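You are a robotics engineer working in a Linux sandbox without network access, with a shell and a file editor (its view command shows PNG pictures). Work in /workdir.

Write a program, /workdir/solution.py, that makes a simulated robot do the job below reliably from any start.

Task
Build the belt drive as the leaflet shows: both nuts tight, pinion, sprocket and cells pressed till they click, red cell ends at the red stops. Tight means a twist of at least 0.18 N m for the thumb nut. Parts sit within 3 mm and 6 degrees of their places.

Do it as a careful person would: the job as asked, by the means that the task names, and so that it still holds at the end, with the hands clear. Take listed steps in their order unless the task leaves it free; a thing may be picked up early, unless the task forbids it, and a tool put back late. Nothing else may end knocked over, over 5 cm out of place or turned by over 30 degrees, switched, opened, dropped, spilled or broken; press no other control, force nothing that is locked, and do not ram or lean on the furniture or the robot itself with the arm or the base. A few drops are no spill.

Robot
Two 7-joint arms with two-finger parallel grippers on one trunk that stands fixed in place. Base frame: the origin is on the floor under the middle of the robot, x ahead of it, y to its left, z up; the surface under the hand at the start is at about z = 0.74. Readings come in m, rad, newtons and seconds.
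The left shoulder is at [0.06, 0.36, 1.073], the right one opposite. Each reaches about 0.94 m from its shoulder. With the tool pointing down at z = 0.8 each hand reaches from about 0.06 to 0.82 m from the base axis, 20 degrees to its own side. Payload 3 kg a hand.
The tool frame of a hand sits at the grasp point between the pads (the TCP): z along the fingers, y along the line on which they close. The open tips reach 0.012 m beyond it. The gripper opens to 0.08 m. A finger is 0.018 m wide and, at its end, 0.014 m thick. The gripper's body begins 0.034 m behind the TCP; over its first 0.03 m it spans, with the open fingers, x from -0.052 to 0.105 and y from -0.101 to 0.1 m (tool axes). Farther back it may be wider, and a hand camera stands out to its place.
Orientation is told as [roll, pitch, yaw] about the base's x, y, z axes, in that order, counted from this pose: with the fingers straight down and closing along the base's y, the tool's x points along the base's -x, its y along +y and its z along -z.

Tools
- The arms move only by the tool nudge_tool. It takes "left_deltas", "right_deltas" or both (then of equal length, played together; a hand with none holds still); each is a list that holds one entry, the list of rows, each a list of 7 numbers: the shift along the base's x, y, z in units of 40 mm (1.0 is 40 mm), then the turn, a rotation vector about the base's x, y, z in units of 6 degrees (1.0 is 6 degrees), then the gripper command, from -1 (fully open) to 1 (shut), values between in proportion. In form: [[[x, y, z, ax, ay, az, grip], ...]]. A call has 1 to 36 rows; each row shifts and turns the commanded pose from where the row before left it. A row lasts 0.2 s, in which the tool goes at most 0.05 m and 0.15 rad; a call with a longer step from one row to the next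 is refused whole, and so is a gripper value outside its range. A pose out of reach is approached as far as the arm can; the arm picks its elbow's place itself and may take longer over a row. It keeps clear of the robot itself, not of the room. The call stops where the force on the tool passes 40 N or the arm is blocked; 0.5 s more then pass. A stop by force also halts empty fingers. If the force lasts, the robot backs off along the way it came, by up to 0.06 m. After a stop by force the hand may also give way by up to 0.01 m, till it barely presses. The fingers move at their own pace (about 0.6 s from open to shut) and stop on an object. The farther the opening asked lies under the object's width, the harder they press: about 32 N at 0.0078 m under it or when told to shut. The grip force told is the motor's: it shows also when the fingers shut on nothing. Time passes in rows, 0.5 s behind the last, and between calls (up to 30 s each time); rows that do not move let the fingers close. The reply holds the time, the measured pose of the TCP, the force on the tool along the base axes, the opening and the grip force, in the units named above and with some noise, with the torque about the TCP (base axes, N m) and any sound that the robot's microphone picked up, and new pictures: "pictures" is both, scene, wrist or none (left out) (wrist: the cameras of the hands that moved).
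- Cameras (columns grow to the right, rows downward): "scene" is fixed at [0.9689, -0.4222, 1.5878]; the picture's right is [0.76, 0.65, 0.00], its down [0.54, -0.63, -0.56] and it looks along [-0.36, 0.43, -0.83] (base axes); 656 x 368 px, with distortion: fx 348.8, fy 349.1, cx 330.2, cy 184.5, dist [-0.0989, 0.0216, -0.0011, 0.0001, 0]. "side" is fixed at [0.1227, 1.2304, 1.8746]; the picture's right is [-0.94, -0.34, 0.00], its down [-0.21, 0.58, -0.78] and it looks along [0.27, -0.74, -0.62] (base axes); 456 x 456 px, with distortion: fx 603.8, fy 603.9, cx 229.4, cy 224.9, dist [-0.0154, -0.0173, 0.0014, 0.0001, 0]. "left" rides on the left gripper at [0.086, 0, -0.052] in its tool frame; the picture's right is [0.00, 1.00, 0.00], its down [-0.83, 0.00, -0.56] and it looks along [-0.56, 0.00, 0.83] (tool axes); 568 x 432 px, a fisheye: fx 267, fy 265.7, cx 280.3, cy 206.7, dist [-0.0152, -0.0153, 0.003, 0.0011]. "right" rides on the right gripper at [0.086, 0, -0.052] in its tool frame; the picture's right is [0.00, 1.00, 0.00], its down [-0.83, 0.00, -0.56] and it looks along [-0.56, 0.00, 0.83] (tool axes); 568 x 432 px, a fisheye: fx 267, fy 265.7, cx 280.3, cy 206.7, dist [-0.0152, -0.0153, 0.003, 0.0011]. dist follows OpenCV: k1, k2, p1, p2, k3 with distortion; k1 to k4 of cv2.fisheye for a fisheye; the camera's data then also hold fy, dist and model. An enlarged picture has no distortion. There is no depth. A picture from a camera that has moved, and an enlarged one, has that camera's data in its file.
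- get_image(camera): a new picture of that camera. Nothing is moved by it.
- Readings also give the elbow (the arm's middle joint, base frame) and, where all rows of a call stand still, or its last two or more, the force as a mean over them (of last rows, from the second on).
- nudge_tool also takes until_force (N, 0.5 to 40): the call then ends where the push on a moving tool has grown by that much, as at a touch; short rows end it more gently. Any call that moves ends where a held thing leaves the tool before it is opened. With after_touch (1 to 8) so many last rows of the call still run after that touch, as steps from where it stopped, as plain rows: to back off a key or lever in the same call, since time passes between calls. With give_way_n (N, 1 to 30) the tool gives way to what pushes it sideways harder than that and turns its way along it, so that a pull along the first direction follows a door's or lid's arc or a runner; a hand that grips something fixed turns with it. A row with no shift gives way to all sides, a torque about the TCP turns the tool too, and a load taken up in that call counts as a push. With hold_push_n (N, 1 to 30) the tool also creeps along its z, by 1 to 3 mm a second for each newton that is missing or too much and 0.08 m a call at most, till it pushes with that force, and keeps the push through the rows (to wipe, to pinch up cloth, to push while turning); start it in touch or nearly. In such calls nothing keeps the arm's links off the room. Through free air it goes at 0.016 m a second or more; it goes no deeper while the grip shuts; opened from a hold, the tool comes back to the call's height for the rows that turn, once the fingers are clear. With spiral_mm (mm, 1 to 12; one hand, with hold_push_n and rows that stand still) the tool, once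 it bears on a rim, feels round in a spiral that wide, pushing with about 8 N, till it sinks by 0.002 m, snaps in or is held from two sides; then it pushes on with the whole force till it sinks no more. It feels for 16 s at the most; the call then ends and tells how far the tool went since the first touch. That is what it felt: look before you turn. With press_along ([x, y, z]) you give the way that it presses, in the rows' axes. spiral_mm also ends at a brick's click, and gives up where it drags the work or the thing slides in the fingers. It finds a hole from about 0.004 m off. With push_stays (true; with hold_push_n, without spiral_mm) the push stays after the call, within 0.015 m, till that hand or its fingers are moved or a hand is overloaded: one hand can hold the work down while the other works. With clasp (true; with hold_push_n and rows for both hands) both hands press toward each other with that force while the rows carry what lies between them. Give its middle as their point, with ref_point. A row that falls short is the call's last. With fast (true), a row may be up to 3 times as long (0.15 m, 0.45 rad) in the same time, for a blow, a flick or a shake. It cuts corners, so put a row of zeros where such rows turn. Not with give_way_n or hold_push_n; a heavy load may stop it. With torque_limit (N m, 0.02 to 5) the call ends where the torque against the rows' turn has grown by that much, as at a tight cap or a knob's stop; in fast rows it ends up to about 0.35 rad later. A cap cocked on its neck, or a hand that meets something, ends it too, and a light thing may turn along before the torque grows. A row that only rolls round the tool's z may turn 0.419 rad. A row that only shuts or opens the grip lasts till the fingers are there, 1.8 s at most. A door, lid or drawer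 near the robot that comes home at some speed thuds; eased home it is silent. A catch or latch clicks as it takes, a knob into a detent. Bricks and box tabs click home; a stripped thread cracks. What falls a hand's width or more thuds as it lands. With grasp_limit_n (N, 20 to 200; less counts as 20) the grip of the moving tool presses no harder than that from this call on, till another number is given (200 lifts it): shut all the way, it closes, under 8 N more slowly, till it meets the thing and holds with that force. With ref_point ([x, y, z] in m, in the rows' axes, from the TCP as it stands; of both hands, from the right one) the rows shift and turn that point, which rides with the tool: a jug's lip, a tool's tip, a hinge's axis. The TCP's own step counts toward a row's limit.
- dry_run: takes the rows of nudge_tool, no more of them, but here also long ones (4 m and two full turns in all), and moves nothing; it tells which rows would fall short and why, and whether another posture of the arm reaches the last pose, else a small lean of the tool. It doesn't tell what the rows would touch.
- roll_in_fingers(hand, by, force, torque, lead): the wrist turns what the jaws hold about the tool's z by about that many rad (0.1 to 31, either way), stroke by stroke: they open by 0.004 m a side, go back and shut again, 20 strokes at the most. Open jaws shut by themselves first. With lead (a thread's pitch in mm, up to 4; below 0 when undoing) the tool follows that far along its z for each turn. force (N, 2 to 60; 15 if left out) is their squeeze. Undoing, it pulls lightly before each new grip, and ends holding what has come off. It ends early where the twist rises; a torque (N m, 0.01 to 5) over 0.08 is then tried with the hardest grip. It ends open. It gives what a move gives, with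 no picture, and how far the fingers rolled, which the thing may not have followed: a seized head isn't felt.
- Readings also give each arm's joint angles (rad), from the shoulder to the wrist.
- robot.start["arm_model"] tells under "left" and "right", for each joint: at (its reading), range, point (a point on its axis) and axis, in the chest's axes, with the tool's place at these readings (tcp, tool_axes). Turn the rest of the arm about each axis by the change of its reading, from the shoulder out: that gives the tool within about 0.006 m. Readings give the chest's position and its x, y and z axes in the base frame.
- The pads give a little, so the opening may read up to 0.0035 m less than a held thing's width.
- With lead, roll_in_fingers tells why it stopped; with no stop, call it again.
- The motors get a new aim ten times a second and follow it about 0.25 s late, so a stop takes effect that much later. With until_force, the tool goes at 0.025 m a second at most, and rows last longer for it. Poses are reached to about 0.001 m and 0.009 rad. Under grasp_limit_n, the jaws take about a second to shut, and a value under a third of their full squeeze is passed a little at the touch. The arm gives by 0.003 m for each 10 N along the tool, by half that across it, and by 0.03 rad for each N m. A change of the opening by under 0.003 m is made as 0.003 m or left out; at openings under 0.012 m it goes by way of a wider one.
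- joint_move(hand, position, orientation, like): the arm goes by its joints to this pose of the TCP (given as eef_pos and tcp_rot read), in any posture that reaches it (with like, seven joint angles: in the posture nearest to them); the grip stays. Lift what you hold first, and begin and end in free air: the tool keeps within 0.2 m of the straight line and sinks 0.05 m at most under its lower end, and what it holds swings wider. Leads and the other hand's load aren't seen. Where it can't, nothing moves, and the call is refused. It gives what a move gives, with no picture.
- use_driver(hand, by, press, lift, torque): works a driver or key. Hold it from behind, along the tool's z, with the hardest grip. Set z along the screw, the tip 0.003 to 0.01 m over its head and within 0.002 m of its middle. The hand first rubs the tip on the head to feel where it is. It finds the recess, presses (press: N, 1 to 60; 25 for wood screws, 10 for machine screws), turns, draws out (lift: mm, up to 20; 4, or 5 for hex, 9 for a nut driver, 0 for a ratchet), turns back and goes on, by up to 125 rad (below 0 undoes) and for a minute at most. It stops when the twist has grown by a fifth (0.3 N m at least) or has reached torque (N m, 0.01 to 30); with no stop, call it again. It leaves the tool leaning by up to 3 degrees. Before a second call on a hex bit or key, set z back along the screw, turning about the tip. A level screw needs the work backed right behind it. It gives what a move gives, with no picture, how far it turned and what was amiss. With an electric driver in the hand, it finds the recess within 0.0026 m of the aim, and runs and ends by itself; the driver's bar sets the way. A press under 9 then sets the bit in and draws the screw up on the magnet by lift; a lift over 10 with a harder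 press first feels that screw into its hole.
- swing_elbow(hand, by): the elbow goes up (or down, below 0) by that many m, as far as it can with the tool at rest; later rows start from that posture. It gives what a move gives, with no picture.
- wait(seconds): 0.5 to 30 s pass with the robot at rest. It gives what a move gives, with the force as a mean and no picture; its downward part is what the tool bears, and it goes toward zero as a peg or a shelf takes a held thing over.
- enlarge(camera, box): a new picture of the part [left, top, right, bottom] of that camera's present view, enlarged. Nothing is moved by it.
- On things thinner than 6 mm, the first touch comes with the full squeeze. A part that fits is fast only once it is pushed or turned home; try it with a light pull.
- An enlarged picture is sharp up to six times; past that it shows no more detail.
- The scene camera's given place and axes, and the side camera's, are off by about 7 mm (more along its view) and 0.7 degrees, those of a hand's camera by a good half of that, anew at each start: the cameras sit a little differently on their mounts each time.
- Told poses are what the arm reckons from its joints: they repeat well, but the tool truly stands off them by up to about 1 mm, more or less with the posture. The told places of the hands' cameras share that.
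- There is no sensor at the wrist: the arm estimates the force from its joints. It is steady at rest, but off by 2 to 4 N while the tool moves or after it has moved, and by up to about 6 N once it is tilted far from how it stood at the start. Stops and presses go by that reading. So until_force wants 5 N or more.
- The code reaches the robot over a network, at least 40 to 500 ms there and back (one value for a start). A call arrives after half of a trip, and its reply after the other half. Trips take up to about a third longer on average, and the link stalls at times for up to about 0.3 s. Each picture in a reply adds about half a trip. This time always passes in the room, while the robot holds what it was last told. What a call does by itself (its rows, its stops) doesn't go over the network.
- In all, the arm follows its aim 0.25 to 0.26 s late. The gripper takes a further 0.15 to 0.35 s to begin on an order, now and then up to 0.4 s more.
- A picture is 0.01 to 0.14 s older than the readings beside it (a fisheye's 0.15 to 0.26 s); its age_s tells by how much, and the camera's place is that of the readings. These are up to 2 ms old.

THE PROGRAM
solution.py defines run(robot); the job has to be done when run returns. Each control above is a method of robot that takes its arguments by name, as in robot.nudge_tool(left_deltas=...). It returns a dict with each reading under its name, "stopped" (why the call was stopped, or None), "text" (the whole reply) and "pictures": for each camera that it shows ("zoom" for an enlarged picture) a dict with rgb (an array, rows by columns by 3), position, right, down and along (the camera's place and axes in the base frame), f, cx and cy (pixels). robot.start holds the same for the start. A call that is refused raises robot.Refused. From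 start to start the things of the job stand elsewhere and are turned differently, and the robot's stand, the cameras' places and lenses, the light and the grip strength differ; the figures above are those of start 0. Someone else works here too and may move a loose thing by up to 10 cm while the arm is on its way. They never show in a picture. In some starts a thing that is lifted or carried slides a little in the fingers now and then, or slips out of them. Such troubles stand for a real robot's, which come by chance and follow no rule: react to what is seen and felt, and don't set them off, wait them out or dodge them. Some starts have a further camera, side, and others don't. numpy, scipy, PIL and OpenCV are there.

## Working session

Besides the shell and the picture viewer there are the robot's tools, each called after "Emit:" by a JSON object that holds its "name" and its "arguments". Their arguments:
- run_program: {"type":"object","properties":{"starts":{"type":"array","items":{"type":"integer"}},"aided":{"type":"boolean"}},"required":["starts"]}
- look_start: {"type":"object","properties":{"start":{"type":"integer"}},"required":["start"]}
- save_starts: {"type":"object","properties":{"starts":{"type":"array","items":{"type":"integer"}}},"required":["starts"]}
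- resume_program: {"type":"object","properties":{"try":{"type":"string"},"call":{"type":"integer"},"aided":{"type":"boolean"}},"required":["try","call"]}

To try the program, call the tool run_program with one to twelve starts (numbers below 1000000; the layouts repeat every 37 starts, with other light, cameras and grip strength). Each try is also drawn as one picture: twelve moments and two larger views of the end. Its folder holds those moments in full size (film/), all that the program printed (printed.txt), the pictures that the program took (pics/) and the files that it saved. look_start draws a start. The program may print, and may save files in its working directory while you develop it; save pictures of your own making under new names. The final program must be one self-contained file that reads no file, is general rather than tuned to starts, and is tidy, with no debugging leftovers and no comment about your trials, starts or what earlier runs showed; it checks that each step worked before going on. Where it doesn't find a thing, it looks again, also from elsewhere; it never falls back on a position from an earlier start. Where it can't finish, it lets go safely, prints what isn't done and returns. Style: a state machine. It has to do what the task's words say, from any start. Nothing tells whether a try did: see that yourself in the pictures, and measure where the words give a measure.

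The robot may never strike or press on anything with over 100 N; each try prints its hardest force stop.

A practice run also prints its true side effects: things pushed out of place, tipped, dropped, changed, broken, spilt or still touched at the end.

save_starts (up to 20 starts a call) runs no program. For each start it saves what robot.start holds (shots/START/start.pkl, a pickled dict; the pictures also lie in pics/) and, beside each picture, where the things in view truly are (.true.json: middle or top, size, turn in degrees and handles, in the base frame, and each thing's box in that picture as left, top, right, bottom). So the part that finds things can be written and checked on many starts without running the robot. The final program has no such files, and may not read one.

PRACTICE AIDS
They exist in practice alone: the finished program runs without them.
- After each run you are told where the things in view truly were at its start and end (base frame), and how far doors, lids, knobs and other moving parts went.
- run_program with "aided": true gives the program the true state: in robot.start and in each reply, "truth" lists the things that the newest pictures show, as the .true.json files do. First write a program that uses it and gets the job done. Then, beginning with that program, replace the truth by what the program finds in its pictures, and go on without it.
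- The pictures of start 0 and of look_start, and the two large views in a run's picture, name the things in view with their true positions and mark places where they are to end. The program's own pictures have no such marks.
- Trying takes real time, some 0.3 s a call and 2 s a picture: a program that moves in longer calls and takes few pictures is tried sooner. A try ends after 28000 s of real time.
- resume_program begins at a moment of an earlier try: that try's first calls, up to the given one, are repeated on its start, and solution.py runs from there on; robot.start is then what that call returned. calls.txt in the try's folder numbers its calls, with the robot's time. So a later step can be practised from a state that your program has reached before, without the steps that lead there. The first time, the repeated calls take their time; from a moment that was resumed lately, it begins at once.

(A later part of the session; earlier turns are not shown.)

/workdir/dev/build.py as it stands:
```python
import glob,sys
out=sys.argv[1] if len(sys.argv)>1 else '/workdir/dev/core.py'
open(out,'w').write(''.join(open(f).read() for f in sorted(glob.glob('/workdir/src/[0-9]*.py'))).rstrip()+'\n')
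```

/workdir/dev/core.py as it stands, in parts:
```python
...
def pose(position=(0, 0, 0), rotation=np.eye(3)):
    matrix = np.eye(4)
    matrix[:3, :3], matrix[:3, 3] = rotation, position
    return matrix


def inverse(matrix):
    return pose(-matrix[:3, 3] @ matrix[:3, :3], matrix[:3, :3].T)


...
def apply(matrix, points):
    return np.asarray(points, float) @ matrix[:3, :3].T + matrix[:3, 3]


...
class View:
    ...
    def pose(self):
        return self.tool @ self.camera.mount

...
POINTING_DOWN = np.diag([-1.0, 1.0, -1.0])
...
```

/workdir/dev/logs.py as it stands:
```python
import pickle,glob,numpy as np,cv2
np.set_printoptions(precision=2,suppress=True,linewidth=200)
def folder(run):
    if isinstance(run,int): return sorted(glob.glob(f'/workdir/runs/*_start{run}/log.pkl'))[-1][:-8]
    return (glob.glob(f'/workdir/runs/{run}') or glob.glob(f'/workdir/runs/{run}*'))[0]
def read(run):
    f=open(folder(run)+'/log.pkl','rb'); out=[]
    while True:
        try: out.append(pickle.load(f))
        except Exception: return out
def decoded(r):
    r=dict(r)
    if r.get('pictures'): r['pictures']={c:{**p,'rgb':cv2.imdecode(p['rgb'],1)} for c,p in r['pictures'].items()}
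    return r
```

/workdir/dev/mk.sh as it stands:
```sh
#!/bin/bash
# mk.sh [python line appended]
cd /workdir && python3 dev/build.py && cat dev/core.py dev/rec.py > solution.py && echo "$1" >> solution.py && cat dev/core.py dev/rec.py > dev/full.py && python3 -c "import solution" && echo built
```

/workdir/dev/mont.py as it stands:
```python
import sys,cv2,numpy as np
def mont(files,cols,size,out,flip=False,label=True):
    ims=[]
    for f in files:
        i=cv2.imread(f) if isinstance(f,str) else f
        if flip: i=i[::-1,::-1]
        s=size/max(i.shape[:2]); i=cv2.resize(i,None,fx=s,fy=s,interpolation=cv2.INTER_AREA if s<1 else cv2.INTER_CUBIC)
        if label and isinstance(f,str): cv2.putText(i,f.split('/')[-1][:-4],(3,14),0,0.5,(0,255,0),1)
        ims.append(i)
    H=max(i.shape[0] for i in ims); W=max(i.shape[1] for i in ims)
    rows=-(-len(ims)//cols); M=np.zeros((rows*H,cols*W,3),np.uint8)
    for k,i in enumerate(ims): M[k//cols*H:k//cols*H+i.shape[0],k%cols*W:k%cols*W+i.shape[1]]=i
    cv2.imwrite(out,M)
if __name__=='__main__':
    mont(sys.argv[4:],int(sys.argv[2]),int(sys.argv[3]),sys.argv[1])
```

View /tmp/a.png

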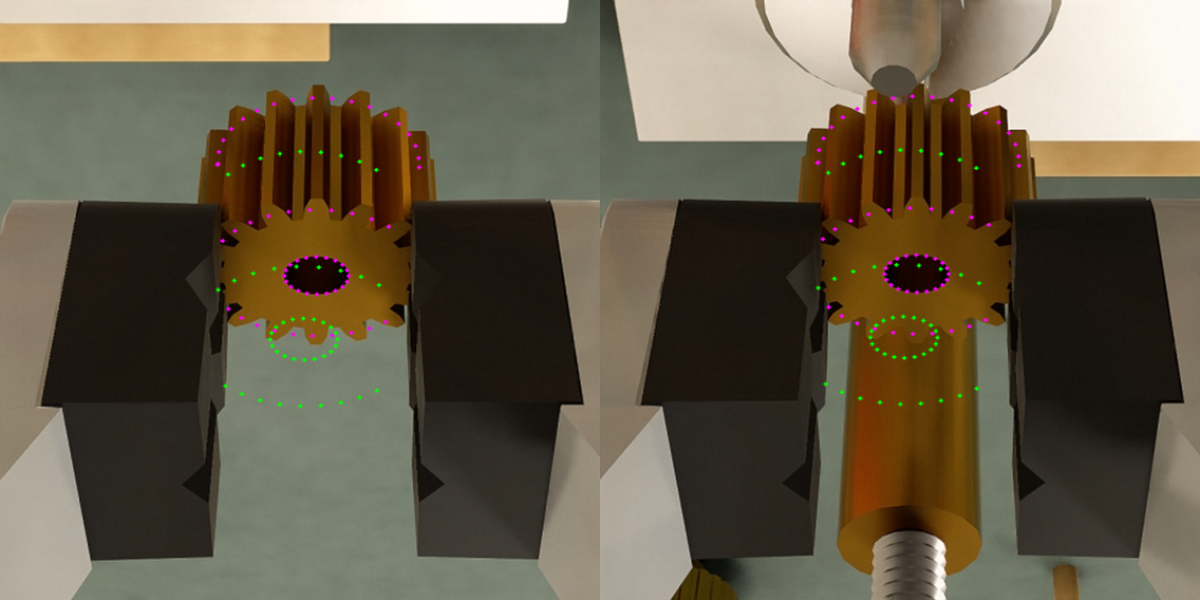

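```bash
cd /workdir/dev; python3 - <<'E'
from replay import *
L=read('034_start276')
for i,(n,k,r,*_) in enumerate(L):
    t=[t for t in r.get('truth') or [] if 'pinion' in t['name']]
    if 'left_eef_pos' in r: last=r
    if t and 10<i<56:
        c=1e3*np.array(t[0]['centre']); o=[]
        for h in('left','right'):
            T=pose(1e3*np.array(last[h+'_eef_pos']),Rotation.from_euler('xyz',last[h+'_tcp_rot']).as_matrix()@POINTING_DOWN); o.append(F_(apply(inverse(T),c)))
        print(i,n,c,t[0]['tilt'],*o, F_(last['left_force']),F_(last['right_force']))
E
```

```text
11 nudge_tool [685. 101. 791.] 180 (0.3,0.4,34.9) (-4.1,485.6,212.1) (0.2,-0.4,-1.3) (-0.2,0.9,-0.8)
12 nudge_tool [685. 101. 791.] 180 (0.3,0.6,31.7) (-4.1,485.6,212.2) (-0.7,-0.9,-0.8) (-0.6,1.0,-1.2)
13 nudge_tool [685. 101. 791.] 180 (0.3,0.8,10.9) (-4.1,485.5,212.2) (0.7,-0.5,-0.9) (-0.7,1.0,-1.2)
14 nudge_tool [685. 101. 791.] 180 (0.4,0.5,12.3) (-4.1,485.6,212.1) (1.0,-0.2,-1.3) (-0.6,1.0,-1.3)
15 nudge_tool [685. 101. 791.] 180 (0.3,0.5,12.1) (-4.1,485.6,212.1) (0.8,0.1,-0.6) (-0.7,1.0,-1.2)
16 nudge_tool [684. 101. 803.] 180 (0.0,-0.1,11.9) (-3.1,485.7,200.2) (0.1,-0.3,-0.5) (-0.7,1.0,-1.2)
17 nudge_tool [490.  -5. 921.] 90 (0.6,-0.6,12.2) (190.5,380.5,80.8) (2.0,-0.4,-0.5) (-0.4,0.7,-0.6)
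18 nudge_tool [488.  -5. 922.] 90 (0.4,-0.5,12.3) (192.5,380.6,79.9) (1.1,-0.7,-0.4) (-0.4,0.5,-0.4)
19 wait [488.  -5. 921.] 90 (0.0,0.3,12.3) (192.5,380.5,80.9) (1.1,-0.6,-0.4) (-0.3,0.4,-0.5)
20 enlarge [488.  -5. 921.] 90 (0.0,0.3,12.3) (192.5,380.5,80.9) (1.1,-0.6,-0.4) (-0.3,0.4,-0.5)
21 nudge_tool [488.  -5. 921.] 90 (0.0,0.3,12.3) (192.5,380.5,80.9) (1.2,-0.6,-0.5) (-0.3,0.4,-0.5)
22 nudge_tool [488.  -5. 922.] 90 (0.3,-0.5,12.4) (1.2,1.3,131.0) (0.7,-0.8,-1.3) (-0.7,1.2,-1.6)
23 nudge_tool [488.  -5. 921.] 90 (0.0,0.3,12.3) (0.4,0.5,35.5) (0.7,-1.0,-1.2) (-0.5,1.8,0.0)
24 nudge_tool [488.  -5. 921.] 90 (0.0,0.3,12.3) (0.4,0.4,35.6) (0.8,-1.2,-0.9) (-0.4,1.8,-0.1)
25 nudge_tool [488.  -5. 921.] 90 (0.0,0.3,12.3) (-0.6,-0.4,37.2) (0.9,-1.2,-1.0) (0.1,2.4,0.7)
26 nudge_tool [488.  -5. 921.] 90 (0.2,0.3,12.3) (0.8,0.7,35.6) (1.1,-0.8,-1.5) (0.8,2.8,-0.6)
27 nudge_tool [488.  -4. 921.] 90 (0.2,0.3,11.8) (-0.0,-0.1,12.5) (0.5,0.5,-2.1) (0.8,-2.1,0.5)
28 nudge_tool [488.  -4. 921.] 90 (0.1,0.1,11.9) (-0.4,-0.2,12.5) (0.1,0.9,-2.5) (1.0,-2.3,1.0)
29 nudge_tool [488.  -4. 920.] 90 (0.2,1.7,11.8) (-0.7,-0.5,12.6) (-0.1,1.2,0.2) (0.6,-2.4,0.1)
30 nudge_tool [488.  -3. 921.] 90 (0.5,0.2,30.5) (-0.8,0.0,12.9) (1.4,-1.4,-1.7) (0.2,0.2,0.6)
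31 nudge_tool [488.  -3. 921.] 90 (0.1,0.8,130.3) (-0.8,0.0,12.9) (1.2,-2.1,0.9) (0.3,0.2,0.6)
32 nudge_tool [488.  -3. 921.] 90 (191.6,-476.6,78.0) (-0.9,-0.1,13.0) (0.5,-0.3,-1.3) (-0.3,1.8,-1.1)
33 nudge_tool [630. 101. 829.] 4 (51.2,-372.1,170.8) (0.1,0.5,15.3) (0.8,-0.4,-1.1) (0.2,2.5,0.0)
34 wait [630. 100. 829.] 4 (51.3,-373.1,170.8) (1.1,0.4,15.4) (0.7,-0.2,-1.3) (0.2,2.5,-0.1)
35 enlarge [630. 100. 829.] 4 (51.3,-373.1,170.8) (1.1,0.4,15.4) (0.7,-0.2,-1.3) (0.2,2.5,-0.1)
36 wait [630. 100. 829.] 4 (51.2,-373.1,170.8) (1.1,0.4,15.4) (0.7,-0.2,-1.2) (0.2,2.4,-0.1)
37 enlarge [630. 100. 829.] 4 (51.2,-373.1,170.8) (1.1,0.4,15.4) (0.7,-0.2,-1.2) (0.2,2.4,-0.1)
38 nudge_tool [684. 100. 809.] 4 (-2.6,-373.0,191.2) (0.9,-0.4,15.6) (0.7,0.0,-1.4) (-0.4,2.3,-1.6)
39 wait [684. 100. 809.] 4 (-2.6,-373.1,191.2) (0.7,-0.2,15.4) (0.8,0.0,-1.5) (-0.6,2.3,-1.6)
40 enlarge [684. 100. 809.] 4 (-2.6,-373.1,191.2) (0.7,-0.2,15.4) (0.8,0.0,-1.5) (-0.6,2.3,-1.6)
41 wait [684. 100. 809.] 4 (-2.6,-373.1,191.2) (0.6,-0.2,15.3) (0.8,0.2,-1.3) (-0.5,2.2,-1.6)
42 enlarge [684. 100. 809.] 4 (-2.6,-373.1,191.2) (0.6,-0.2,15.3) (0.8,0.2,-1.3) (-0.5,2.2,-1.6)
43 nudge_tool [685. 100. 807.] 0 (-3.5,-373.0,193.2) (0.5,0.5,15.7) (1.0,0.0,-1.3) (0.3,1.4,-1.0)
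44 nudge_tool [685.  99. 806.] 0 (-3.6,-374.2,194.1) (0.5,-0.3,15.1) (1.2,0.2,-1.4) (0.4,0.5,-0.7)
45 nudge_tool [685.  99. 808.] 0 (-3.6,-374.1,192.2) (0.9,0.1,15.0) (1.0,0.0,-1.3) (1.1,0.7,-1.8)
46 nudge_tool [685.  99. 805.] 0 (-3.6,-374.1,195.1) (0.7,-0.3,15.6) (1.0,0.2,-1.5) (1.5,0.6,-2.1)
47 nudge_tool [685.  99. 808.] 0 (-3.6,-374.1,192.2) (0.7,-0.2,15.2) (1.0,0.0,-1.5) (1.1,0.6,-1.7)
48 nudge_tool [685.  99. 806.] 0 (-3.5,-374.1,194.2) (0.2,-0.1,15.6) (1.1,0.1,-1.3) (1.6,0.8,-2.2)
49 nudge_tool [684. 100. 806.] 0 (-2.5,-373.0,194.1) (0.3,0.4,15.7) (1.2,0.0,-1.4) (0.8,0.3,-2.3)
50 nudge_tool [685.  99. 807.] 0 (-3.6,-374.1,193.2) (0.7,-0.3,14.9) (1.1,0.3,-1.3) (0.7,0.8,-2.1)
51 nudge_tool [686. 100. 807.] 0 (-4.6,-373.1,193.2) (0.2,-0.4,15.4) (0.9,0.3,-1.4) (-0.6,0.0,-2.8)
52 nudge_tool [684. 100. 797.] 0 (-2.6,-373.1,203.2) (1.1,0.4,15.7) (0.8,0.0,-1.5) (-0.2,1.8,-1.6)
53 nudge_tool [684.  99. 793.] 0 (-2.4,-374.1,207.2) (0.7,0.5,15.2) (1.0,0.2,-1.2) (0.1,1.7,-1.4)
54 nudge_tool [685. 101. 791.] 1 (-3.8,-371.9,209.4) (0.3,0.6,12.1) (1.1,0.1,-1.3) (-4.1,2.4,15.0)
55 nudge_tool [685. 101. 791.] 0 (-3.4,-372.0,209.1) (0.3,1.2,11.3) (0.9,-0.7,-1.2) (-0.2,1.2,-2.6)
```

```bash
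cd /workdir; bash dev/mk.sh; cd dev; python3 - <<'E'
from logs import *
L=read('029_start259'); print([(t['name'],t['size']) for t in L[0][2]['truth'] if 'gear' in t['name'] or 'nut' in t['name']])
E
timeout 200 python3 smoke.py 3 > /tmp/smoke3.txt 2>&1; grep -c Done /tmp/smoke3.txt; grep -E 'Trouble|Not done|Error' /tmp/smoke3.txt; cd ..; awk 'length>120{print FILENAME": "FNR}' src/*.py; python3 dev/build.py solution.py; cp solution.py dev/final_d.py; rm -rf /tmp/src_d; cp -r src /tmp/src_d; diff dev/final_c.py solution.py | grep -c '^[<>]'
```

```text
built
[('white gear', [0.047, 0.047, 0.016]), ('yellow gear', [0.047, 0.047, 0.016]), ('blue gear', [0.055, 0.055, 0.034]), ('gear bridge', [0.198, 0.026, 0.005]), ('thumb nut', [0.025, 0.025, 0.015]), ('thumb nut', [0.025, 0.025, 0.015])]
14
34
```

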